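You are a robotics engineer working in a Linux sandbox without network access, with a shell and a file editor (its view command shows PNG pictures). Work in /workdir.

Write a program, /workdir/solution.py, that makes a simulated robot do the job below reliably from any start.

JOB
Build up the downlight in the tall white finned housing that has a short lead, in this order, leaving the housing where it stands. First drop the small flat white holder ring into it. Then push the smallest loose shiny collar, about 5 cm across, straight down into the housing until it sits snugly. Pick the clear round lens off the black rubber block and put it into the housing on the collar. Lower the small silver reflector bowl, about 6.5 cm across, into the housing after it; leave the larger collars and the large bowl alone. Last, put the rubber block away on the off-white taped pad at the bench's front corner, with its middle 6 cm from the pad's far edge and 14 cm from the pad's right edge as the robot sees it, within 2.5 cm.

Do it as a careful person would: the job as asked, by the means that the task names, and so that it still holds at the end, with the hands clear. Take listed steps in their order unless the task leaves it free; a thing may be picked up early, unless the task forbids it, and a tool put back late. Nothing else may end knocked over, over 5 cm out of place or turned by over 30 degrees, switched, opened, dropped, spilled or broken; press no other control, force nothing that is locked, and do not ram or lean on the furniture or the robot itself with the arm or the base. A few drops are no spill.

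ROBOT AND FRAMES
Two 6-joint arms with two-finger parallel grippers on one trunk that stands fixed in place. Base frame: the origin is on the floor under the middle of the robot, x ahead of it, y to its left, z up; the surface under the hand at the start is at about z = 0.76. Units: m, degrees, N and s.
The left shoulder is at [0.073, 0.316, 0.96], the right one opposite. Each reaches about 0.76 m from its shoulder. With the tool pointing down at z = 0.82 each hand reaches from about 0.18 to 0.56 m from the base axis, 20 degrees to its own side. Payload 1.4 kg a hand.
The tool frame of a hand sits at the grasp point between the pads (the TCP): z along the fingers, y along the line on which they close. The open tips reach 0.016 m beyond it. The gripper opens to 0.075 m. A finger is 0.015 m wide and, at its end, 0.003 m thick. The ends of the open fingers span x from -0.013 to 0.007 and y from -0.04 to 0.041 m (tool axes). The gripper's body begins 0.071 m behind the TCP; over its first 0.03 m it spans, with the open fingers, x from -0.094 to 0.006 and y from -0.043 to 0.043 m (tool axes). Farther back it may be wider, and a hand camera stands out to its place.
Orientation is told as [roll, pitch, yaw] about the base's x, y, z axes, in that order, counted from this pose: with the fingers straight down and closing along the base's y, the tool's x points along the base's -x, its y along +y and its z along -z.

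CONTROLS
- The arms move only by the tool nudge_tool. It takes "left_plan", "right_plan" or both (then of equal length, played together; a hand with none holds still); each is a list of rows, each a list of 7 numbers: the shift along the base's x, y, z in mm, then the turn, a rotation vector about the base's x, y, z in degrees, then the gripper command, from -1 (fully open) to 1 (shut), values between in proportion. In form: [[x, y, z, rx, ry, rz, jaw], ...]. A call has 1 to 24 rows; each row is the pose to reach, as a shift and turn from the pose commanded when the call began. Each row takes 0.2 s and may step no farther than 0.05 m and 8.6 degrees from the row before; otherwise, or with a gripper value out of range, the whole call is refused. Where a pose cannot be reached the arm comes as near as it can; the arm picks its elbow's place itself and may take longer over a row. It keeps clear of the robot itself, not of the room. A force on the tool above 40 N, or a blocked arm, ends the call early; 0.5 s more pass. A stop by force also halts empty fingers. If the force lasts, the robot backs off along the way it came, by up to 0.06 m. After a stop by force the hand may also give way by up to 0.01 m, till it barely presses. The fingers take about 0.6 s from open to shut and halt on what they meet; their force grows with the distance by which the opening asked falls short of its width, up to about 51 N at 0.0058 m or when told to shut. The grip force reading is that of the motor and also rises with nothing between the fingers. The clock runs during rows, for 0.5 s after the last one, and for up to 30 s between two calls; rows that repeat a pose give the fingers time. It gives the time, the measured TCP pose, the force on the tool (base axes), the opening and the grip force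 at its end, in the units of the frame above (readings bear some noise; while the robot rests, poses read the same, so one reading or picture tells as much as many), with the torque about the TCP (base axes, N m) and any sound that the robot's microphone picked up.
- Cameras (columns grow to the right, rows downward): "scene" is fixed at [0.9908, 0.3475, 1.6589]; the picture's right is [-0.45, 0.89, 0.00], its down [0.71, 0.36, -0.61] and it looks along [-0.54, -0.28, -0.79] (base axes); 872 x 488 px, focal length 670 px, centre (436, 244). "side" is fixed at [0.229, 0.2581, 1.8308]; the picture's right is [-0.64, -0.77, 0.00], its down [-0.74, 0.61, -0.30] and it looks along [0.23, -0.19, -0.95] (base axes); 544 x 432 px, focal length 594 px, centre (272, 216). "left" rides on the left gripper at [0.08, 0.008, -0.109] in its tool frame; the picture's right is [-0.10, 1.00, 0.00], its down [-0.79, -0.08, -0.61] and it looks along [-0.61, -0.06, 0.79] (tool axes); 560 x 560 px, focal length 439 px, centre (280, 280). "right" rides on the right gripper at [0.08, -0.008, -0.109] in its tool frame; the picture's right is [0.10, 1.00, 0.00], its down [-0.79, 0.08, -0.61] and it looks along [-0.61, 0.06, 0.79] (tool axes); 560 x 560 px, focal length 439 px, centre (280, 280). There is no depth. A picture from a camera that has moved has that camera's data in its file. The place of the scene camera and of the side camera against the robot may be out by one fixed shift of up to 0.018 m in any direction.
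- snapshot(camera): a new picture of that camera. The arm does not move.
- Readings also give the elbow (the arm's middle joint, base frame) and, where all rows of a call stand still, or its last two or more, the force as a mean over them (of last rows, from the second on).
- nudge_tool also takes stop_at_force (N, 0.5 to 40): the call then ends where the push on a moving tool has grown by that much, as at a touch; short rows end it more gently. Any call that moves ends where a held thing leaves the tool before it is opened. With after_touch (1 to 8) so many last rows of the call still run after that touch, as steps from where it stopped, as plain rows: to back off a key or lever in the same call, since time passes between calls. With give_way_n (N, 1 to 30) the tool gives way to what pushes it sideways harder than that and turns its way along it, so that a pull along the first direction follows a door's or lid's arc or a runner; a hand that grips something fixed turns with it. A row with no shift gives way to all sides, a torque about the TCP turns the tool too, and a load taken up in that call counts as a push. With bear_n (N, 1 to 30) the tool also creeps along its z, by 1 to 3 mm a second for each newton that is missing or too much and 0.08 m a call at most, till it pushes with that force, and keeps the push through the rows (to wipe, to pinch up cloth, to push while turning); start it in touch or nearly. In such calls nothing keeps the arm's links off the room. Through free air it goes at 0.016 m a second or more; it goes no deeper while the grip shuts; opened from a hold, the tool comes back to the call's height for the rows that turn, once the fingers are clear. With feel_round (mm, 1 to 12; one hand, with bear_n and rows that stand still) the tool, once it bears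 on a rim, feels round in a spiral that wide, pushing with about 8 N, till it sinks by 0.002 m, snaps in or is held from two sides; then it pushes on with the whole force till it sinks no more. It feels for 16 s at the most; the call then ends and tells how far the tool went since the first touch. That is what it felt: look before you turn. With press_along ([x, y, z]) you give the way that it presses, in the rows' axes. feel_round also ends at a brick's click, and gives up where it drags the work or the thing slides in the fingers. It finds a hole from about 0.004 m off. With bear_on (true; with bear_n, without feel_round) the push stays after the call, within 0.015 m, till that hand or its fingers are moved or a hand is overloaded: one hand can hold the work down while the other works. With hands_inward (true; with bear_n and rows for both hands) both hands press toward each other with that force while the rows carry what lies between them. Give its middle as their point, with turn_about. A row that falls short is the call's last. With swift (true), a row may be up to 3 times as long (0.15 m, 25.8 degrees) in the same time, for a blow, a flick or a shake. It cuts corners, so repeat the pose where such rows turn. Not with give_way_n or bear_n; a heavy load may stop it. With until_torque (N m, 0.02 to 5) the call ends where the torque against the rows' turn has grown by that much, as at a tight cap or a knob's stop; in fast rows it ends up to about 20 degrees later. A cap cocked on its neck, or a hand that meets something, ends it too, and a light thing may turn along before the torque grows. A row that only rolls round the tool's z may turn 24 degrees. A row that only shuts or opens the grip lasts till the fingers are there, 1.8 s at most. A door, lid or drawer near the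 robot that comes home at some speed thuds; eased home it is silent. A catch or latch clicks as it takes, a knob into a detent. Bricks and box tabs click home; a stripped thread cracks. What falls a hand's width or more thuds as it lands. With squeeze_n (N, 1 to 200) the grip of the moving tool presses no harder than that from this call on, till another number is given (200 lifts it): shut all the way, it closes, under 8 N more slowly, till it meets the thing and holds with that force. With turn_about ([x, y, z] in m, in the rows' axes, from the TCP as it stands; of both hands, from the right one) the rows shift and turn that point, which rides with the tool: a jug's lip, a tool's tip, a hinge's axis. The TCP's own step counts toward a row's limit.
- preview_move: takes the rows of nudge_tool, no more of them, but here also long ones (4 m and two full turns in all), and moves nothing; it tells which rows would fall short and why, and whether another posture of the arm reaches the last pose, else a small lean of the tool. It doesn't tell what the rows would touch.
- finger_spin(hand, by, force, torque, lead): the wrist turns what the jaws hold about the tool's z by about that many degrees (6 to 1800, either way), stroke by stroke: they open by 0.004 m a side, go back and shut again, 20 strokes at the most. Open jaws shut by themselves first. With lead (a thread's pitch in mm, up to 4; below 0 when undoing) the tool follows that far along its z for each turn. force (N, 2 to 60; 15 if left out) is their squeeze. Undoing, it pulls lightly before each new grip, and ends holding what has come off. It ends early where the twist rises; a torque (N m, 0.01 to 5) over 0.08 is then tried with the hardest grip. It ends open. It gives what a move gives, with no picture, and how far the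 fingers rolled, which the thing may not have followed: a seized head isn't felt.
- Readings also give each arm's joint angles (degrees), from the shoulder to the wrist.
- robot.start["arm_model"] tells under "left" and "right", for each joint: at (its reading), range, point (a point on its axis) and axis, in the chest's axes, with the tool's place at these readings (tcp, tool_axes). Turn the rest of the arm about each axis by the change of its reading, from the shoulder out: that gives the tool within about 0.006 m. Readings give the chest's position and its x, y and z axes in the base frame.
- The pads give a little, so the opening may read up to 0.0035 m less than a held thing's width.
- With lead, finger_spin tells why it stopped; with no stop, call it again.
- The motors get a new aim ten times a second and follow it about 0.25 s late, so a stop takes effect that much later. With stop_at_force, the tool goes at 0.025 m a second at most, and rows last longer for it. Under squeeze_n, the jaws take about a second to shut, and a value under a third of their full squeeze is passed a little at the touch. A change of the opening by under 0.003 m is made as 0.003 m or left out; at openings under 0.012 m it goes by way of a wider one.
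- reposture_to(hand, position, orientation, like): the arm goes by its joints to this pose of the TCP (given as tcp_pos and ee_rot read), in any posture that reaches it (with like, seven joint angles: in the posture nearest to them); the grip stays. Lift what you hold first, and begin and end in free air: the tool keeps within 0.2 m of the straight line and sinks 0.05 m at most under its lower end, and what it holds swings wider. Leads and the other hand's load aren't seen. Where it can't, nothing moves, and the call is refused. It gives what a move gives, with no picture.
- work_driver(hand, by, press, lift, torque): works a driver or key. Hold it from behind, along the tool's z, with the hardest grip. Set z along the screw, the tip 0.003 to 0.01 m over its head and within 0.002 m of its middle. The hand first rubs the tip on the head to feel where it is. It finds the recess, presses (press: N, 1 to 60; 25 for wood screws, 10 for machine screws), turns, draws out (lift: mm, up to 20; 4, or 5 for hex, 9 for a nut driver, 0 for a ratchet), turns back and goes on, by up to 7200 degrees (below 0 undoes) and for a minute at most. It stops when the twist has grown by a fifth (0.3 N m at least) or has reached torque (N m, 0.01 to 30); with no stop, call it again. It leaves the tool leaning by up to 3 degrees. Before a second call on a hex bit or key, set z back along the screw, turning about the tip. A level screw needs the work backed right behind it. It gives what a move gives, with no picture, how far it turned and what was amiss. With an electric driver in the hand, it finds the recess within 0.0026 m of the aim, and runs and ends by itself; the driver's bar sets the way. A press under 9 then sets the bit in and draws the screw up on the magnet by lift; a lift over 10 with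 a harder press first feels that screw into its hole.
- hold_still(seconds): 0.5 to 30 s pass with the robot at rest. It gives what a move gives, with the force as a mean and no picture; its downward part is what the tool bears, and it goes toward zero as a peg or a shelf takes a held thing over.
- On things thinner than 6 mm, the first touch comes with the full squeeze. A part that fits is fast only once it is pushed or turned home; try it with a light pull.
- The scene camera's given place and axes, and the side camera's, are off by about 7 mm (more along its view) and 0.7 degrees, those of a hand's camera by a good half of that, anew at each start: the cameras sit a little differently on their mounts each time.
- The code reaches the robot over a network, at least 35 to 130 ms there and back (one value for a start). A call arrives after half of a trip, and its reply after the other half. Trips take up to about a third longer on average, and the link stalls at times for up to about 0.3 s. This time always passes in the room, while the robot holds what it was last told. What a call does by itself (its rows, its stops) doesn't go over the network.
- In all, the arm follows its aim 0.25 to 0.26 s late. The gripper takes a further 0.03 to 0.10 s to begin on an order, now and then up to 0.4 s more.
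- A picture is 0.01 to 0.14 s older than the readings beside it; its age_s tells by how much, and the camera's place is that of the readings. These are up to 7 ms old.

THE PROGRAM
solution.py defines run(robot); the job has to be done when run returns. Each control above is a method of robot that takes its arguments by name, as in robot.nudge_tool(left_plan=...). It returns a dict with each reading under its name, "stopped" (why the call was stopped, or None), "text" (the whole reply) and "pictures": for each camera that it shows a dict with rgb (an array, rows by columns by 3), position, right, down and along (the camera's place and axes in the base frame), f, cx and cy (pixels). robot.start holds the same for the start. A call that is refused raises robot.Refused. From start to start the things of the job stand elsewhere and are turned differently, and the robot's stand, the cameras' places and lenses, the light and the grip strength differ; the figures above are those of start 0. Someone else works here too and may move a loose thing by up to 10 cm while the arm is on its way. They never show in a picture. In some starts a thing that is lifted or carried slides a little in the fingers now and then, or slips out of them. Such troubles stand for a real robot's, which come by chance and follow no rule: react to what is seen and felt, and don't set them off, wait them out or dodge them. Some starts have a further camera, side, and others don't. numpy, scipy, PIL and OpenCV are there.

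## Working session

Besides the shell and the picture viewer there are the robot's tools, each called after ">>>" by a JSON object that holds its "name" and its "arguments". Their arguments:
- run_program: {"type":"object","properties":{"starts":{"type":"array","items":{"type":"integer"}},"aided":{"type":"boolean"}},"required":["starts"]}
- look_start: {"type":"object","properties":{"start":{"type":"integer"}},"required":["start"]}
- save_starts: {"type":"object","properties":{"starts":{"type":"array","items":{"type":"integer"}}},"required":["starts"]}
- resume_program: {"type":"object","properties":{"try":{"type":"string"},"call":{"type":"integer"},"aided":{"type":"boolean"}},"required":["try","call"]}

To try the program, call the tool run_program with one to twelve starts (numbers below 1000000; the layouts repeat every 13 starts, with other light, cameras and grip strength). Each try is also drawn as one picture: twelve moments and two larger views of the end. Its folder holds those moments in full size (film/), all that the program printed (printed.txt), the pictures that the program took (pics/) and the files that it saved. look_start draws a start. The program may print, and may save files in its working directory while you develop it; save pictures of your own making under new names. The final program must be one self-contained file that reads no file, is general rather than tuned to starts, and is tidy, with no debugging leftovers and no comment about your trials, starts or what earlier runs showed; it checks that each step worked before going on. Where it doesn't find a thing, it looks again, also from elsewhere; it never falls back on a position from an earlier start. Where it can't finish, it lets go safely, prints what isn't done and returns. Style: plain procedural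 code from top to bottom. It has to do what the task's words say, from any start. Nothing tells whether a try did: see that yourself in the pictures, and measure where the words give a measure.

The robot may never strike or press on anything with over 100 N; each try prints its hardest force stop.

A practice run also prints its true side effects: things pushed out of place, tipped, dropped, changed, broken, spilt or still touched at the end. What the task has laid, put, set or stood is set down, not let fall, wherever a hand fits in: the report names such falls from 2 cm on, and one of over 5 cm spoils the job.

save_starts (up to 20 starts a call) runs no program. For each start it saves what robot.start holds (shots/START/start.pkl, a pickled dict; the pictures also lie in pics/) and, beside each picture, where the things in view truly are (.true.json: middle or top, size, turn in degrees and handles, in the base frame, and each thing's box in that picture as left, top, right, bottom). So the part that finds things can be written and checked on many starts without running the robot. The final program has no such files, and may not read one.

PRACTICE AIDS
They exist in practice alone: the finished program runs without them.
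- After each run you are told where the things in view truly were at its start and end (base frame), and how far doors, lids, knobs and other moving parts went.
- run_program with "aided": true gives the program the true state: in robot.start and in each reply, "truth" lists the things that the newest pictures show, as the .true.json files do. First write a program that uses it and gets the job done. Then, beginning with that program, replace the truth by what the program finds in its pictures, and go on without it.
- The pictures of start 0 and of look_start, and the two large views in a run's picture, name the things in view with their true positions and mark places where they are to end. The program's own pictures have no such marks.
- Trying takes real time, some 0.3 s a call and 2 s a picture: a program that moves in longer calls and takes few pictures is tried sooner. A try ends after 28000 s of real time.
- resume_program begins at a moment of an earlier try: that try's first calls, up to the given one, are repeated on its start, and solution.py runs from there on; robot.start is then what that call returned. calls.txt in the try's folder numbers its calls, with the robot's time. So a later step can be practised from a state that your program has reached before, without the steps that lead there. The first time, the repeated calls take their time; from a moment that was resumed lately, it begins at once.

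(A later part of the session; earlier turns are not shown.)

```bash
cd /workdir; ls dev; wc -l dev/p?.py; cat dev/p1.py
```

```text
an4.py
an4b.py
an4c.py
an5.py
an6.py
ba.py
base.py
cal.py
core.py
core_old.py
cs.sh
data.py
dbg.py
e1.py
e10.py
e11.py
e12.py
e13.py
e2.py
e3.py
e4.py
e5.py
e6.py
e7.py
e8.py
e9.py
ed.py
fing.py
full.py
hooks.py
kin.py
lg.py
meas.py
mk.sh
p1.py
p1_v3.py
p1_v4.py
p1_v5.py
p2.py
p2_v2.py
p2_v3.py
p2_v4.py
p2_v5.py
p3.py
p3_v1.py
p3_v2.py
p3_v3.py
p3_v4.py
p3_v5.py
p4.py
p4_v1.py
p4_v2.py
p4_v3.py
p4_v4.py
p4_v5.py
pairs.py
rect.py
rz.py
show.py
sm.sh
t1.py
t10.py
t11.py
t12.py
t13.py
t14.py
t15.py
t16.py
t2.py
t3.py
t4.py
t5.py
t6.py
t7.py
t8.py
t9.py
tips.py
tr.sh
tri.py
view.py
vis.py
x1.py
x10.py
x11.py
x2.py
x3.py
x4.py
x5.py
x6.py
x7.py
x8.py
x9.py
xr.py
  138 dev/p1.py
  218 dev/p2.py
  294 dev/p3.py
  484 dev/p4.py
 1134 total
"""Builds up the downlight (ring, collar, lens, reflector) and puts the rubber block away on the pad.

The fixed cameras propose where things are; the hand's camera confirms and measures them by fitting their outlines.
A thing's place is the middle of its top. The hand's place is the point between the ends of its fingers.
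"""
from contextlib import suppress

import cv2
import numpy as np
from scipy.ndimage import map_coordinates, maximum_filter
from scipy.spatial.transform import Rotation

BENCH = 0.76
TRAVEL = BENCH + 0.115
UP = np.array([0.0, 0.0, 1.0])
FLAT = np.array([1.0, 1.0, 0.0])

# The arm. A rotation is counted from "fingers down, closing along y", like the robot's own readings.
TOOL_DOWN = np.diag([-1.0, 1.0, -1.0])
JOINTS = [0, 1, 3, 4, 5, 6]
TIP = np.array([-0.005, 0.0, -0.016])
FULL_GAP = 0.075
# For each joint: degrees by which it trails its aim, degrees lost when a short move reverses, and N m per degree.
LAG = np.array([0.24, 0.9, 0.33, 0.38, 0.42, 0.28])
PLAY = np.array([0.0, 0.0, 0.0, 0.2, 0.65, 0.0])
STIFFNESS = np.array([1.4, 1.4, 1.4, 0.175, 0.175, 0.175])
LEAST_BEND = 24.0
REACH = 0.665
# Sections through a finger, in tool axes: z, x of its sloping edge, thickness.
FINGER = np.array([(0.016, 0.001, 0.0025), (-0.006, -0.021, 0.007), (-0.024, -0.039, 0.015), (-0.052, -0.075, 0.029)])

# The things. circles: radius, height from the top, and whether the picture gets lighter outward (1), darker (-1) or either (0).
# solid: heights and radii of a body that hides parts of the circles.
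# looks: weighted cues for the coarse search, each on a band of some radius, height and width.
# grip: depth of the fingertips under the top, opening to go in with, opening to ask for, opening when it holds.
# squeeze: the limit on the grip's force. loosen: the opening that lets it go inside the housing.
# seat: how far under the housing's rim the top of the part comes to lie.
THINGS = {
    "housing": dict(
        height=0.067, radius=0.047, circles=[(0.0461, 0.0, -1), (0.0359, 0.0, 1)],
        looks=[("edge", 0.0461, 0.0, 0.0012, -0.6), ("edge", 0.0359, 0.0, 0.0012, 0.6)]),
    "ring": dict(
        height=0.003, radius=0.019, circles=[(0.019, 0.0, -1), (0.0088, 0.0, 1)],
        looks=[("edge", 0.019, 0.0, 0.0009, -0.65), ("edge", 0.0088, 0.0, 0.0009, 0.4), ("busy", 0.03, 0.0, 0.003, -0.4)],
        grip=(0.0045, 0.052, 0.0, 0.0365), squeeze=15, loosen=0.041, seat=0.049),
    "collar": dict(
        height=0.028, radius=0.0265, circles=[(0.0249, -0.0134, 1), (0.0077, 0.0, 0)],
        solid=[(-0.0134, 0.019), (0.0, 0.0105)],
        looks=[("edge", 0.0245, -0.0134, 0.0009, 0.3), ("edge", 0.0077, 0.0, 0.0009, 0.3),
               ("edge", 0.0275, -0.0134, 0.0009, -0.18), ("busy", 0.016, -0.0134, 0.005, 0.68),
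               ("busy", 0.038, -0.0134, 0.003, -0.36)],
        grip=(0.019, 0.066, 0.0, 0.051), squeeze=15, loosen=0.0552, seat=0.024),
    "lens": dict(
        height=0.003, radius=0.0225, circles=[(0.0212, 0.0, 1), (0.0224, -0.0004, -1), (0.0224, -0.0019, -1)],
        solid=[(-0.0004, 0.0222)],
        looks=[("edge", 0.0228, 0.0, 0.0009, -1.15), ("busy", 0.008, 0.0, 0.005, -0.25), ("busy", 0.034, 0.0, 0.003, -0.14)],
        grip=(0.004, 0.058, 0.0, 0.0435), squeeze=15, loosen=0.0475, seat=0.021),
    "reflector": dict(
        height=0.025, radius=0.035, circles=[(0.0322, -0.0219, 1), (0.0343, -0.0223, -1), (0.0213, 0.0, 0), (0.0235, 0.0, 0)],
        solid=[(-0.02, 0.0305), (-0.01, 0.0285), (0.0, 0.0225)],
        looks=[("edge", 0.0345, -0.0221, 0.0009, -0.26), ("edge", 0.0213, 0.0, 0.0009, 0.6),
               ("edge", 0.031, -0.0221, 0.0009, 0.48), ("busy", 0.046, -0.0221, 0.003, -0.14)],
        grip=(0.009, 0.02, 0.041, 0.0328), squeeze=200, loosen=0.02, seat=0.007),
    "block": dict(
        height=0.024, radius=0.034,
        looks=[("dark", 0.008, -0.012, 0.007, 1.3), ("dark", 0.056, -0.012, 0.005, -1.3),
               ("busy", 0.06, -0.012, 0.005, -0.7)],
        grip=(0.013, 0.06, 0.0, 0.029), squeeze=15),
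}
PARTS = ["ring", "collar", "lens", "reflector"]
BLOCK = np.array([0.06, 0.03, 0.024])
MOUTH = 0.0358
PAD = np.array([0.26, 0.31])
PAD_TOP = BENCH + 0.002
FROM_PAD_EDGES = np.array([-0.06, 0.14, 0.0])

TRIES = 8
# How far outward of the measured middle each further try at the mouth aims.
AIMS = (0.0, 0.0, 0.0015, -0.0015, 0.0, 0.003, -0.003, 0.0015, -0.0015)
PUSHES = (5, 11, 17)
WORK_AREA = np.array([0.17, -0.42]), np.array([0.8, 0.7])
# Where the hand looks next when a thing isn't found: bearing from its shoulder toward the other arm, and distance.
OUTLOOKS = [None, (-15, 0.5), (15, 0.55), (35, 0.55), (30, 0.38), (-5, 0.38), (-40, 0.45), (0, 0.66), (25, 0.66)]


# ---------------------------------------------------------------- geometry

def turn(vector):
    return cv2.Rodrigues(np.radians(np.array(vector, float)))[0]


def turn_between(a, b):
    return Rotation.from_matrix(b @ a.T).as_rotvec(degrees=True)


def turn_onto(a, b):
    """The shortest turn from one direction to another."""
    axis = np.cross(a, b)
    return axis / (np.linalg.norm(axis) + 1e-12) * np.degrees(np.arctan2(np.linalg.norm(axis), a @ b))


def attitude(yaw, tilt):
    """The hand turned by yaw, its fingers pointing outward by tilt."""
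    return turn([0, 0, yaw]) @ turn([0, -tilt, 0])


def level_distance(a, b):
    return float(np.hypot(a[0] - b[0], a[1] - b[1]))


def clipped(vector, length):
    return vector * min(1.0, length / (np.linalg.norm(vector) + 1e-9))


def ring_of(count):
    angles = np.arange(count) * 2 * np.pi / count
    return np.stack([np.cos(angles), np.sin(angles), 0 * angles], 1)


def box(*sides):
    return np.stack(np.meshgrid(*sides), -1).reshape(-1, 3)


def finger_corners(sections, gap, side):
    return np.array([(x, side * (gap / 2 + y), z) for z, sloping, thick in sections
                     for x in (sloping, 0.007) for y in (0, thick)])


def hand_points(gap, rotation):
    """Points on the fingers, the gripper's body and the camera, measured from the fingertips."""
    depths = np.arange(0.016, -0.052, -0.001)
    sections = np.stack([np.interp(-depths, -FINGER[:, 0], column) for column in FINGER.T], 1)
    body = box(np.linspace(-0.094, 0.01, 6), np.linspace(-0.075, 0.075, 9), [-0.068])
    camera = box(np.linspace(0.055, 0.11, 4), np.linspace(-0.035, 0.035, 5), [-0.093, -0.125])
    points = np.vstack([finger_corners(sections, gap, -1), finger_corners(sections, gap, 1), body, camera])
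    return (points @ TOOL_DOWN - TIP) @ rotation.T
```

```bash
cd /workdir; cat dev/p2.py
```

```text
# ---------------------------------------------------------------- the arms

def new_arm(robot, side):
    """lean: how the hand truly stands against its reading. mount: where its camera truly sits."""
    arm = dict(robot=robot, side=side, model=robot.start["arm_model"][side], reply=robot.start,
               chest=np.array(robot.start["chest position"]), lean=np.eye(3), mount=np.zeros(3), calibrated=False,
               lag=np.array([LAG, LAG]), way=np.zeros(6), load=None)
    view, (position, rotation) = as_view(robot.start["pictures"][side]), read_pose(arm)
    arm.update(shoulder=arm["chest"] + arm["model"]["point"][0], aim=joint_angles(arm),
               camera=(view["axes"] @ (position - view["position"]), view["axes"] @ rotation))
    return arm


def reading(arm, name):
    return np.array(arm["reply"][arm["side"] + "_" + name], float)


def read_pose(arm):
    return reading(arm, "tcp_pos"), Rotation.from_euler("xyz", reading(arm, "ee_rot"), degrees=True).as_matrix()


def tip_pose(arm):
    position, rotation = read_pose(arm)
    rotation = arm["lean"] @ rotation
    return position + rotation @ TIP, rotation


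def bearing(arm, point):
    return np.degrees(np.arctan2(point[1] - arm["shoulder"][1], point[0] - arm["shoulder"][0]))


def forward(arm, angles):
    """The TCP's position and rotation at these joint angles, and the Jacobian."""
    model = arm["model"]
    rotation, shift, axes, points = np.eye(3), arm["chest"], [], []
    for angle, j in zip(angles, JOINTS):
        axis, point = np.array(model["axis"][j]) / np.linalg.norm(model["axis"][j]), np.array(model["point"][j])
        axes.append(rotation @ axis)
        points.append(rotation @ point + shift)
        rotation = rotation @ turn(axis * (angle - model["at"][j]))
        shift = points[-1] - rotation @ point
    position = rotation @ model["tcp"] + shift
    jacobian = np.vstack([np.cross(axes, position - np.array(points)).T, np.array(axes).T])
    return position, rotation @ np.array(model["tool_axes"]).T @ TOOL_DOWN, jacobian


def least_bend(arm, tip):
    """The elbow is kept from straightening. A hand that leans inward reaches farther than it reads, and needs more bend."""
    inward = arm["lean"] @ UP @ turn([0, 0, bearing(arm, tip)])[:, 0]
    return 2 * np.degrees(np.arccos(np.cos(np.radians(LEAST_BEND / 2)) - 0.5 * max(inward, 0)))


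def inverse(arm, tip, rotation):
    """The joint angles that come nearest to a pose of the fingertips, and whether they reach it."""
    position, rotation = tip - rotation @ TIP, arm["lean"].T @ rotation
    limits = np.array(arm["model"]["range"])[JOINTS] + [2.0, -2.0]
    limits[2, 0] = least_bend(arm, tip)
    angles = np.array([bearing(arm, tip) * (1 if arm["side"] == "right" else -1), 40, 70, 50, 90, 0])
    for _ in range(30):
        at, facing, jacobian = forward(arm, angles)
        error = np.r_[position - at, 0.05 * np.radians(turn_between(facing, rotation))]
        jacobian[3:] *= 0.05
        free = np.ones(6, bool)
        for _ in range(2):
            step = np.zeros(6)
            step[free] = np.degrees(np.linalg.lstsq(jacobian[:, free], error, rcond=1e-4)[0])
            free &= ~((angles <= limits[:, 0]) & (step < 0) | (angles >= limits[:, 1]) & (step > 0))
        if np.abs(step).max() < 0.002:
            break
        angles = np.clip(angles + step * min(1.0, 25 / np.abs(step).max()), *limits.T)
    return angles, np.linalg.norm(error) < 5e-5


def joint_angles(arm):
    """The joint readings, refined by the finer reading of the pose."""
    rounded = reading(arm, "joint angles")[JOINTS]
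    at, facing, jacobian = forward(arm, rounded)
    position, rotation = read_pose(arm)
    error = np.r_[(position - at) / 1e-4, np.radians(turn_between(facing, rotation)) / 6e-4]
    jacobian = np.radians(jacobian) / np.repeat([1e-4, 6e-4], 3)[:, None]
    return rounded + np.linalg.solve(jacobian.T @ jacobian + np.eye(6) / 0.04 ** 2, jacobian.T @ error)


def drive(arm, aim):
    """Sets the joints' aims. A move that is stopped, by a knock or by a thing slipping out, raises RuntimeError."""
    position, rotation, _ = forward(arm, aim)
    arm["reply"] = arm["robot"].reposture_to(
        hand=arm["side"], position=position.tolist(), like=np.insert(aim, 2, 0.0).tolist(),
        orientation=Rotation.from_matrix(rotation).as_euler("xyz", degrees=True).tolist())
    arm["aim"] = joint_angles(arm) if arm["reply"]["stopped"] else aim
    if arm["reply"]["stopped"]:
        raise RuntimeError(arm["reply"]["stopped"])


def shift_joints(arm, change, fine=False):
    """Turns the joints, aiming each beyond its goal by the lag that its friction has shown so far.

    In a fine move the wrist's joints, which follow closely, just have their aims shifted.
    """
    angles = joint_angles(arm)
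    way = np.sign(change) * (np.abs(change) > 0.03)
    entry = (way > 0).astype(int), np.arange(6)
    scale = np.array([1, level_distance(forward(arm, angles + change)[0], arm["shoulder"]) / 0.5, 1, 1, 1, 1])
    aim = np.where(fine & (PLAY > 0), arm["aim"] + change + PLAY * (way - arm["way"]) / 2,
                   angles + change + way * arm["lag"][entry] * scale)
    drive(arm, np.where(way == 0, arm["aim"], aim))
    shown = (arm["aim"] - joint_angles(arm)) * way / scale
    moved = ((joint_angles(arm) - angles) * way > 0.3) & (shown < LAG + 0.55)
    arm["lag"][entry] += 0.25 * moved * (np.maximum(shown, 0) - arm["lag"][entry])
    arm["way"] = np.where(way == 0, arm["way"], way)


def move(arm, tip, rotation):
    shift_joints(arm, inverse(arm, tip, rotation)[0] - joint_angles(arm))


def relax(arm):
    """Takes off any push by aiming the joints at where they are."""
    drive(arm, joint_angles(arm))
    arm["way"] = np.zeros(6)


def levers(arm):
    """How far the fingertips go for a radian of each joint."""
    position, _, jacobian = forward(arm, joint_angles(arm))
    return jacobian[:3] + np.cross(jacobian[3:].T, tip_pose(arm)[0] - position).T


def trim(arm, miss):
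    """A short move by the wrist alone. The shoulder joins in only where the height is to change."""
    lever, joints, change = levers(arm), [3, 4, 1] if miss[2] else [3, 4], np.zeros(6)
    change[joints] = np.linalg.solve(lever[:len(joints), joints], miss[:len(joints)])
    change *= np.abs(change) * np.linalg.norm(lever, axis=0) > 0.0004
    height = tip_pose(arm)[0][2]
    shift_joints(arm, np.degrees(change), fine=True)
    if miss[2] > 0.002 and tip_pose(arm)[0][2] - height < 0.3 * miss[2]:
        arm["lag"][0, 1] += 0.2


def settle(arm, tip, within, tries=4):
    """Trims the fingertips' place. Returns how far they stay above it, as they do when something bears them."""
    for _ in range(tries):
        miss = tip - tip_pose(arm)[0]
        miss[2] *= abs(miss[2]) > 0.002
        if np.linalg.norm(miss) < within:
            break
        trim(arm, miss)
    return tip_pose(arm)[0][2] - tip[2]


def touch_down(arm, lowest):
    """Goes down in short steps till the hand is borne or has reached the lowest height, and takes the push off."""
    stalls = 0
    while stalls < 2 and tip_pose(arm)[0][2] > lowest:
        height = tip_pose(arm)[0][2]
        trim(arm, -(0.003 + 0.0015 * stalls) * UP)
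        stalls = stalls + 1 if height - tip_pose(arm)[0][2] < 0.001 else 0
    if stalls:
        relax(arm)


def push_down(arm, force):
    """Aims the soft joints so that their torques add up to a push straight down at the fingertips."""
    torques = -force * levers(arm)[2]
    drive(arm, joint_angles(arm) + torques / STIFFNESS + np.sign(torques) * np.minimum(LAG, np.abs(torques)))


def rise(arm, height=TRAVEL):
    tip, rotation = tip_pose(arm)
    if tip[2] < height - 0.008:
        move(arm, tip * FLAT + height * UP, rotation)


def travel(arm, tip, rotation):
    """Goes to a pose by way of a height that clears everything on the bench."""
    rise(arm)
    start, facing = tip_pose(arm)
    end, swing = tip * FLAT + max(tip[2], TRAVEL) * UP, turn_between(facing, rotation)
    legs = int(max(np.linalg.norm(end - start) / (0.08 if arm["load"] else 0.16), np.linalg.norm(swing) / 60)) + 1
    for share in np.arange(1, legs) / legs:
        angles, reached = inverse(arm, start + share * (end - start), turn(share * swing) @ facing)
        if reached or arm["load"]:
            with suppress(arm["robot"].Refused):
                shift_joints(arm, angles - joint_angles(arm))
    move(arm, end, rotation)
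    if tip[2] < TRAVEL:
        move(arm, tip, rotation)


def rest(arm, shoulder):
    """Folds the arm up over its shoulder, clear of the work and of the cameras' view of it."""
    rise(arm, TRAVEL + 0.03)
    drive(arm, np.array([shoulder, -28, 100, 85, 90, 0]))


def set_gap(arm, gap, **options):
    jaw = float(np.clip(1 - 2 * gap / FULL_GAP, -1, 1))
    arm["reply"] = arm["robot"].nudge_tool(**{arm["side"] + "_plan": [[0] * 6 + [jaw]] * 4}, **options)


def least_tilt(arm, point, least=23):
    """How far the fingers must point outward to work at a point. At 23 degrees their wedge stands symmetric."""
    yaw = bearing(arm, point)
    beyond = point + turn([0, 0, yaw]) @ [0.004, 0, 0.04]
    return next((tilt for tilt in range(least, 48, 2) if inverse(arm, beyond, attitude(yaw, tilt))[1]), 48)


def look_at(arm, point, into=False):
    """Brings a point into the hand camera's view; into rolls the camera round to look straight down a bore."""
    roll, sight = (108, [0.001, 0.067, -0.073]) if into else (0, [0.03, 0.0, -0.15])
    for tilt in range(12 if into else 0, 50, 3):
        rotation = attitude(bearing(arm, point), tilt) @ turn([0, 0, roll])
        angles, reached = inverse(arm, point - rotation @ sight, rotation)
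        if reached and (into or angles[2] > 55):
            break
    travel(arm, point - rotation @ sight, rotation)
```

```bash
cd /workdir; cat dev/p4.py
```

```text
# ---------------------------------------------------------------- finding things

def fixed_views(site):
    """New pictures from the fixed cameras, shifted to agree with what the hand has measured."""
    views = {}
    for camera, shift in site["shifts"].items():
        views[camera] = as_view(site["robot"].snapshot(camera=camera)["pictures"][camera])
        views[camera]["position"] += shift
    return views


def levels(name):
    """The heights at which the top of a loose thing can be."""
    top = BENCH + THINGS[name]["height"]
    return [top + BLOCK[2], top] if name == "lens" else [top]


def survey(site, views):
    """Lists where each thing still on the bench may be, the likeliest place first, and notes the clear cases."""
    places, taken = {}, []
    for name in site["loose"]:
        hits = [hit for view in views for top in levels(name) for hit in search(view, name, top, *WORK_AREA)]
        places[name] = []
        for score, place in sorted(hits, key=lambda hit: -hit[0]):
            near = min(level_distance(place, site[side]["shoulder"]) for side in site["hands"][name]) < REACH
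            if near and all(level_distance(place, other) > 0.035 for other in places[name] + taken):
                if score > 0.8 and not places[name]:
                    site["places"][name] = place
                    taken.append(place)
                places[name].append(place)
    return places


def confirm(arm, view, name, guess, span, level=True, enough=0.62):
    """Measures a standing thing from the hand. As it stands level, its seeming tilt tells how the hand leans."""
    found = measure_standing(view, name, guess, span, tilt=4.0 if level else 1.5)
    correction = turn(-found["tilt"])
    found["top"] = view["tcp"] + correction @ (found["top"] - view["tcp"])
    # A larger thing of the same shape fits too, but seems to float above the bench.
    floating = min(abs(found["top"][2] - top) for top in levels(name)) / np.linalg.norm(found["top"] - view["position"])
    if found["quality"] < enough or floating > 0.17:
        return None
    if level:
        arm["lean"] = correction @ arm["lean"]
    return found


def bench_view(arm):
    """The hand's picture without what it holds."""
    view = hand_view(arm)
    if not arm["calibrated"] and view["gap"] > 0.05 and not arm["load"]:
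        arm["calibrated"] = calibrate_mount(arm, view)
        view = hand_view(arm) if arm["calibrated"] else view
    return hide(view, arm["load"]["name"], load_top(arm)) if arm["load"] else view


def locate(arm, site, name):
    """Finds a thing on the bench, moving the hand to one outlook after another till it shows. None if it doesn't."""
    for outlook in OUTLOOKS:
        if outlook:
            with suppress(arm["robot"].Refused):
                look_at(arm, arm["shoulder"] * FLAT + turn([0, 0, outlook[0] * arm["inward"]]) @ [outlook[1], 0, BENCH + 0.1])
        views = list(fixed_views(site).values()) + ([bench_view(arm)] if outlook else [])
        for place in survey(site, views)[name][:2]:
            if level_distance(place, arm["shoulder"]) > REACH:
                continue
            look_at(arm, place)
            view = bench_view(arm)
            hits = sorted((hit for top in levels(name) for hit in search(view, name, top, place[:2] - 0.17, place[:2] + 0.17)),
                          key=lambda hit: -hit[0])
            for guess, span in [(near, 0.006) for _, near in hits[:2]] + [(place, 0.035)]:
                found = confirm(arm, view, name, guess, span, level=name == "housing")
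                if found:
                    site["places"][name] = found["top"]
                    return found
    return None


def register(site, housing):
    """Shifts the fixed cameras so that they see the housing where the hand has measured it."""
    for camera, view in fixed_views(site).items():
        hits = search(view, "housing", levels("housing")[0], housing[:2] - 0.11, housing[:2] + 0.11)
        if hits and level_distance(hits[0][1], housing) < 0.05:
            site["shifts"][camera] = site["shifts"][camera] + (housing - hits[0][1]) * FLAT


# ---------------------------------------------------------------- picking up and setting down

def grip_attitude(arm, site, name, top, yaw, tilt, swings):
    """The attitude nearest to the wished one that the arm reaches and that keeps the hand off the other things."""
    depth, gap = THINGS[name]["grip"][:2]
    others = [(site["places"][other], THINGS[other]["radius"]) for other in site["loose"]
              if other != name and other in site["places"]]
    options = []
    for swing in swings:
        for change in (0, -6, 6, -12, 12, 18):
            rotation = attitude(yaw + swing, tilt + change)
            points = top - depth * UP + hand_points(gap, rotation)
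            room = min([np.maximum(np.hypot(*(points - place).T[:2]) - radius, points[:, 2] - place[2] - 0.008).min()
                        for place, radius in others] + [1.0])
            options.append((abs(swing) / 30 + abs(change) / 4 + max(0, 0.012 - room) * 800, rotation))
    for _, rotation in sorted(options, key=lambda option: option[0]):
        if inverse(arm, top + 0.036 * UP, rotation)[1] and inverse(arm, top - depth * UP, rotation)[1]:
            return rotation
    raise RuntimeError(f"the {name} is out of reach")


def holds(arm, name):
    return abs(reading(arm, "finger_gap") - THINGS[name]["grip"][3]) < 0.0033


def load_top(arm):
    tip, rotation = tip_pose(arm)
    return tip + rotation @ arm["load"]["offset"]


def see_load(arm, view, enough=0.4):
    """Measures how the held thing sits in the fingers: its top and its axis, both in the hand's frame."""
    load, (tip, rotation) = arm["load"], tip_pose(arm)
    if not holds(arm, load["name"]):
        raise RuntimeError(f"the {load['name']} is no longer in the fingers")
    found = measure_held(view, load["name"], load_top(arm), rotation @ load["axis"], enough)
    if found["quality"] < 0.3:
        raise RuntimeError(f"the {load['name']} sits badly in the fingers")
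    load.update(offset=rotation.T @ (found["top"] - tip), axis=rotation.T @ turn(found["tilt"]) @ UP)


def take(arm, site, name, found, tilt):
    """Picks a thing up, looking at it anew at each stage of the way down, and checks that it came along."""
    depth, entry, grip, _ = THINGS[name]["grip"]
    top, yaw, swings = found["top"], bearing(arm, found["top"]), (0, 20, -20, 40, -40, 65, -65, 90, -90)
    tilt = max(tilt, least_tilt(arm, top))
    if name == "block" or name == "lens" and top[2] > BENCH + BLOCK[2] / 2 + 0.003:
        if name == "lens":
            found = measure_standing(hide(bench_view(arm), "lens", top), "block", top - 0.003 * UP, 0.016, 0.004, 1.0)
        yaw, swings = yaw + (found["yaw"] - yaw + 90) % 180 - 90, (0, 12, -12)
    rotation = grip_attitude(arm, site, name, top, yaw, tilt, swings)
    set_gap(arm, max(entry, 0.052))
    travel(arm, top + 0.036 * UP, rotation)
    for height in (0.011, -depth):
        found = confirm(arm, bench_view(arm), name, top, 0.025)
        if not found or not arm["calibrated"]:
            raise RuntimeError(f"the {name} is not to be seen under the hand")
        top = found["top"]
        if entry < 0.052 and height > 0:
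            set_gap(arm, entry)
        move(arm, top + height * UP, rotation)
        settle(arm, top + height * UP, 0.002, tries=3)
    set_gap(arm, grip, squeeze_n=THINGS[name]["squeeze"])
    if not holds(arm, name):
        set_gap(arm, entry)
        raise RuntimeError(f"the fingers missed the {name}")
    tip, facing = tip_pose(arm)
    arm["load"] = dict(name=name, offset=facing.T @ (top - tip), axis=facing.T @ UP, origin=top, rotation=facing, tilt=tilt)
    move(arm, tip + 0.02 * UP, rotation)
    see_load(arm, hand_view(arm), enough=1.0)


def release(arm, gap):
    """Lets the load go, asking for more room if the fingers don't move, and for less if they then jam against a wall."""
    held = reading(arm, "finger_gap")
    for more in (0.0, 0.0, 0.002, 0.004):
        set_gap(arm, gap + more * np.sign(gap - held))
        if abs(reading(arm, "finger_gap") - held) > 0.002:
            arm["load"] = None
            if gap > held and reading(arm, "finger_gap") < gap + more - 0.0008:
                set_gap(arm, reading(arm, "finger_gap"))
            return
    raise RuntimeError(f"the fingers would not let go of the {arm['load']['name']}")


def set_down(arm, top, rotation):
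    load = arm["load"]
    travel(arm, top + 0.04 * UP - rotation @ load["offset"], rotation)
    see_load(arm, hand_view(arm))
    tip = top - rotation @ load["offset"]
    move(arm, tip + 0.015 * UP, rotation)
    settle(arm, tip + 0.015 * UP, 0.002, tries=2)
    touch_down(arm, tip[2] - 0.03)
    release(arm, THINGS[load["name"]]["grip"][1])
    rise(arm)


def let_go(arm):
    """Frees the hand after a mishap: what it still holds goes back to where it was taken from."""
    load = arm["load"]
    arm["reply"] = arm["robot"].hold_still(seconds=1.5)
    try:
        if load and abs(reading(arm, "finger_gap") - THINGS[load["name"]]["grip"][2]) > 0.003:
            tip = load["origin"] - load["rotation"] @ load["offset"]
            if level_distance(tip, tip_pose(arm)[0]) > 0.012:
                travel(arm, tip + 0.02 * UP, load["rotation"])
            move(arm, tip + 0.006 * UP, load["rotation"])
            settle(arm, tip + 0.001 * UP, 0.002, tries=2)
            release(arm, THINGS[load["name"]]["grip"][1])
    except (RuntimeError, arm["robot"].Refused) as trouble:
        print("while setting it back:", trouble)
    arm["load"] = None
    rise(arm)
    set_gap(arm, FULL_GAP)


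# ---------------------------------------------------------------- the housing

def depth_that_fits(gap, rotation, room):
    """How far under the rim the fingertips can go while the widening fingers keep some room in the mouth."""
    points = hand_points(gap, rotation)
    radii = np.hypot(*points.T[:2])
    return points[(radii > MOUTH - room) & (radii < THINGS["housing"]["radius"] + 0.008), 2].min()


def waist(arm):
    """Where the held part is widest: the middle of its lowest circle."""
    load = arm["load"]
    return load_top(arm) + min(height for _, height, _ in THINGS[load["name"]]["circles"]) * tip_pose(arm)[1] @ load["axis"]


def see_rim(arm, site, view, span):
    """Measures the housing's rim anew. Returns whether it showed."""
    found = confirm(arm, view, "housing", site["places"]["housing"], span, enough=0.5)
    if found:
        site["places"]["housing"] = found["top"]
    return bool(found)


def line_up(arm, site, aside, within):
    """Brings the held part level and, but for aside, centred just over the housing's mouth."""
    load, rotation = arm["load"], None
    height = THINGS[load["name"]]["height"]
    for _ in range(12):
        if rotation is None:
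            rim = site["places"]["housing"]
            rotation = usual = attitude(bearing(arm, rim), least_tilt(arm, rim, load["tilt"]))
            travel(arm, rim + (height + 0.016) * UP - rotation @ load["offset"], rotation)
        view = hand_view(arm)
        see_load(arm, view)
        if not see_rim(arm, site, hide(view, load["name"], load_top(arm)), 0.02):
            if not locate(arm, site, "housing"):
                raise RuntimeError("the housing is not to be seen")
            rotation = None
            continue
        tip, facing = tip_pose(arm)
        rim, righting = site["places"]["housing"], turn_onto(facing @ load["axis"], UP)
        miss = (rim + aside - waist(arm)) * FLAT + (rim[2] + height + 0.004 - load_top(arm)[2]) * UP
        righted, askew = turn(righting) @ facing, np.linalg.norm(righting) / (2 if height < 0.01 else 1)
        if askew > 4 and np.linalg.norm(turn_between(usual, righted)) < 25 and inverse(arm, tip + 0.01 * UP, righted)[1]:
            rotation = righted
            move(arm, rim + (height + 0.01) * UP - rotation @ load["offset"], rotation)
        elif askew > 8:
            raise RuntimeError(f"the {load['name']} hangs askew")
        elif np.linalg.norm(miss) > 0.009:
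            move(arm, tip + miss, rotation)
        elif abs(miss[2]) > 0.0025:
            trim(arm, miss)
        elif np.hypot(*miss[:2]) > within:
            trim(arm, miss * FLAT)
        else:
            return
    raise RuntimeError(f"the {load['name']} would not line up with the housing")


def sink_loose(arm, site, aside):
    """Takes a part with play down to its seat, or as far as the fingers fit, and centres it there by the camera."""
    load, (tip, rotation) = arm["load"], tip_pose(arm)
    thing = THINGS[load["name"]]
    depth = min(thing["seat"] + (rotation @ load["offset"])[2], depth_that_fits(thing["loosen"], rotation, 0.0025))
    move(arm, tip * FLAT + (site["places"]["housing"][2] - depth + 0.003) * UP, rotation)
    for attempt in range(9):
        if not see_rim(arm, site, hand_view(arm), 0.008):
            return False
        rim = site["places"]["housing"]
        miss, above = (rim + aside - waist(arm)) * FLAT, tip_pose(arm)[0][2] - rim[2] + depth
        if abs(above - 0.001) > 0.003 + 0.0005 * attempt:
            trim(arm, miss - above * UP)
        elif np.linalg.norm(miss) > 0.001 + 0.0002 * attempt:
            trim(arm, miss)
        else:
            return True
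    return False


def sink_close(arm, site):
    """Takes a part that barely fits through the mouth in short steps, and down to its seat. Returns whether it got there."""
    load, tip = arm["load"], tip_pose(arm)[0]
    thing, over_rim = THINGS[load["name"]], load_top(arm)[2] - site["places"]["housing"][2]
    mouth, seat = tip - (over_rim - thing["height"]) * UP, tip - (over_rim + thing["seat"]) * UP
    for _ in range(3):
        if tip_pose(arm)[0][2] > mouth[2] - 0.003:
            trim(arm, mouth - 0.004 * UP - tip_pose(arm)[0])
    if tip_pose(arm)[0][2] > mouth[2] - 0.002 or not holds(arm, load["name"]):
        return False
    for goal in ((mouth + seat) / 2, seat + 0.002 * UP):
        trim(arm, goal - tip_pose(arm)[0])
    touch_down(arm, seat[2] - 0.006)
    return tip_pose(arm)[0][2] < seat[2] + 0.006


def put_in(arm, site, name):
    """Takes the held part down into the housing, lets it go there and draws the fingers out."""
    outward = turn([0, 0, bearing(arm, site["places"]["housing"])])[:, 0]
    for aim in AIMS:
        if name == "reflector":
            line_up(arm, site, aim * outward, 0.001)
            sunk = sink_close(arm, site)
        else:
            line_up(arm, site, np.zeros(3), 0.0025)
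            sunk = sink_loose(arm, site, clipped(site["aside"], 0.003))
        if not holds(arm, name):
            raise RuntimeError(f"the {name} is no longer in the fingers")
        if sunk:
            if name == "lens":
                # It has to land softly to stay on the collar's narrow top.
                touch_down(arm, site["places"]["housing"][2] + 0.0015 - depth_that_fits(THINGS[name]["loosen"], tip_pose(arm)[1], 0))
            release(arm, THINGS[name]["loosen"])
            if name in ("ring", "collar"):
                set_gap(arm, 0.0)
                if reading(arm, "finger_gap") > 0.01:
                    set_gap(arm, THINGS[name]["loosen"])
            rise(arm, site["places"]["housing"][2] + 0.015)
            return
    raise RuntimeError(f"the {name} would not go into the housing")


def reach_in(arm, site, aside, depth):
    """Brings the shut fingertips just over a place in the housing, and returns that place."""
    rim = site["places"]["housing"]
    rotation = attitude(bearing(arm, rim), least_tilt(arm, rim))
    set_gap(arm, 0.0)
    travel(arm, rim + 0.012 * UP, rotation)
    for height, span in ((0.008, 0.02), (0.003, 0.008)):
        if not see_rim(arm, site, hand_view(arm), span):
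            raise RuntimeError("the housing is not to be seen")
        place = site["places"]["housing"] + aside - depth * UP
        if height > 0.005:
            move(arm, place + height * UP, rotation)
        settle(arm, place + height * UP, 0.0015, tries=3)
    return place


def press_collar(arm, site, aside):
    """Pushes the collar straight down with the shut fingertips, as long as they stay on its top."""
    top = reach_in(arm, site, aside, THINGS["collar"]["seat"])
    for force in PUSHES:
        push_down(arm, force)
        if level_distance(tip_pose(arm)[0], top) > 0.009:
            break
    relax(arm)
    rise(arm, site["places"]["housing"][2] + 0.015)


def centre_collar(arm, site, aside):
    """Drags the collar to the middle, with the shut fingertips resting on its top."""
    reach_in(arm, site, aside, THINGS["collar"]["seat"])
    push_down(arm, PUSHES[0])
    goal = tip_pose(arm)[0] - 0.8 * aside
    for _ in range(5):
        miss = (goal - tip_pose(arm)[0]) * FLAT
        if -miss @ aside < 0.001 * np.linalg.norm(aside):
            break
        trim(arm, clipped(miss, 0.005))
    relax(arm)
    rise(arm, site["places"]["housing"][2] + 0.015)


def look_inside(arm, site, name):
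    """Looks down into the housing. Returns how far off the middle the part lies there, or None if it doesn't."""
    for _ in range(2):
        look_at(arm, site["places"]["housing"], into=True)
        view = hand_view(arm)
        housing = measure_standing(view, "housing", site["places"]["housing"], 0.035)
        if housing["quality"] > 0.5:
            return measure_inside(view, housing, name)
        if not locate(arm, site, "housing"):
            break
    raise RuntimeError("the housing is not to be seen")


def build_in(arm, site, name):
    """Gets one part onto its seat, looking into the housing after each step for what is still to do."""
    aside, pressed, drags = None, name != "collar", 0
    for _ in range(TRIES):
        try:
            if aside is None:
                found = locate(arm, site, name)
                if not found:
                    return False
                tilt = max(least_tilt(arm, site["places"]["housing"]), least_tilt(arm, found["top"]))
                take(arm, site, name, found, tilt)
                site["places"].pop(name)
                put_in(arm, site, name)
            elif not pressed and drags < 2 and np.linalg.norm(aside) > 0.0055:
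                drags += 1
                centre_collar(arm, site, aside)
            elif not pressed:
                press_collar(arm, site, aside)
                pressed = True
            else:
                site["aside"] = aside
                site["loose"].remove(name)
                return True
        except (RuntimeError, arm["robot"].Refused) as trouble:
            print(f"{name}: {trouble}")
            away = level_distance(tip_pose(arm)[0], site["places"]["housing"]) > 0.07
            let_go(arm)
            if away and aside is None:
                continue
        aside = look_inside(arm, site, name)
    return False


# ---------------------------------------------------------------- the block

def block_and_goal(site, views):
    """The block's place and its goal on the pad, as the mean over the pictures that show both."""
    pairs = []
    for view in views:
        goal = pad_goal(view)
        hits = [measure_standing(view, "block", place, 0.008, depth=0.0, tilt=0.01)
                for _, place in search(view, "block", levels("block")[0], *WORK_AREA)[:4]]
        best = max(hits, key=lambda hit: hit["quality"], default=dict(quality=0))
        if best["quality"] > 0.65 and goal is not None:
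            pairs.append((best["top"], goal))
    return np.mean(pairs, 0) if pairs else None


def put_block_away(site):
    """Carries the block to the pad, measures where it has come to lie and moves it again till that is right."""
    left, right = site["left"], site["right"]
    site["loose"].append("block")
    rest(left, -30)
    for _ in range(TRIES):
        pair = block_and_goal(site, fixed_views(site).values())
        if pair is None:
            return False
        block, goal = pair
        if level_distance(block, goal) < 0.011:
            return True
        arm = left if least_tilt(left, goal) < 42 else right
        shoulder = -30 if arm is left else 40
        try:
            if arm is right and joint_angles(arm)[0] < 20:
                rest(arm, joint_angles(arm)[0])
                rest(arm, shoulder)
            found = locate(arm, site, "block")
            if not found:
                return False
            tilt = max(least_tilt(arm, goal), least_tilt(arm, found["top"]))
            take(arm, site, "block", found, tilt)
            origin = arm["load"]["origin"]
            shift = origin - block if level_distance(origin, block) < 0.03 else (origin - block) * UP
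            set_down(arm, goal + shift + BLOCK[2] * UP, attitude(bearing(arm, goal), tilt))
        except (RuntimeError, arm["robot"].Refused) as trouble:
            print(f"block: {trouble}")
            let_go(arm)
        rest(arm, shoulder)
    return False


# ---------------------------------------------------------------- the job

def run(robot):
    left, right = new_arm(robot, "left"), new_arm(robot, "right")
    left["inward"], right["inward"] = -1, 1
    site = dict(robot=robot, left=left, right=right, places={}, aside=np.zeros(3), loose=["housing", "ring", "reflector", "lens", "collar"],
                hands={name: ["left", "right"] if name == "block" else ["left"] for name in THINGS},
                shifts={camera: np.zeros(3) for camera in ("scene", "side") if camera in robot.start["pictures"]})
    to_do = PARTS + ["block"]
    try:
        if tip_pose(right)[0][1] > -0.25:
            rest(right, joint_angles(right)[0])
        housing = locate(left, site, "housing")
        if housing:
            register(site, housing["top"])
            while to_do and (put_block_away(site) if to_do[0] == "block" else build_in(left, site, to_do[0])):
                to_do.pop(0)
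    except (RuntimeError, robot.Refused) as trouble:
        print("stopped:", trouble)
    if to_do:
        for arm in (left, right):
            if arm["load"] or arm is left:
                let_go(arm)
        print("not done:", ", ".join(to_do))
    else:
        print("done")
```

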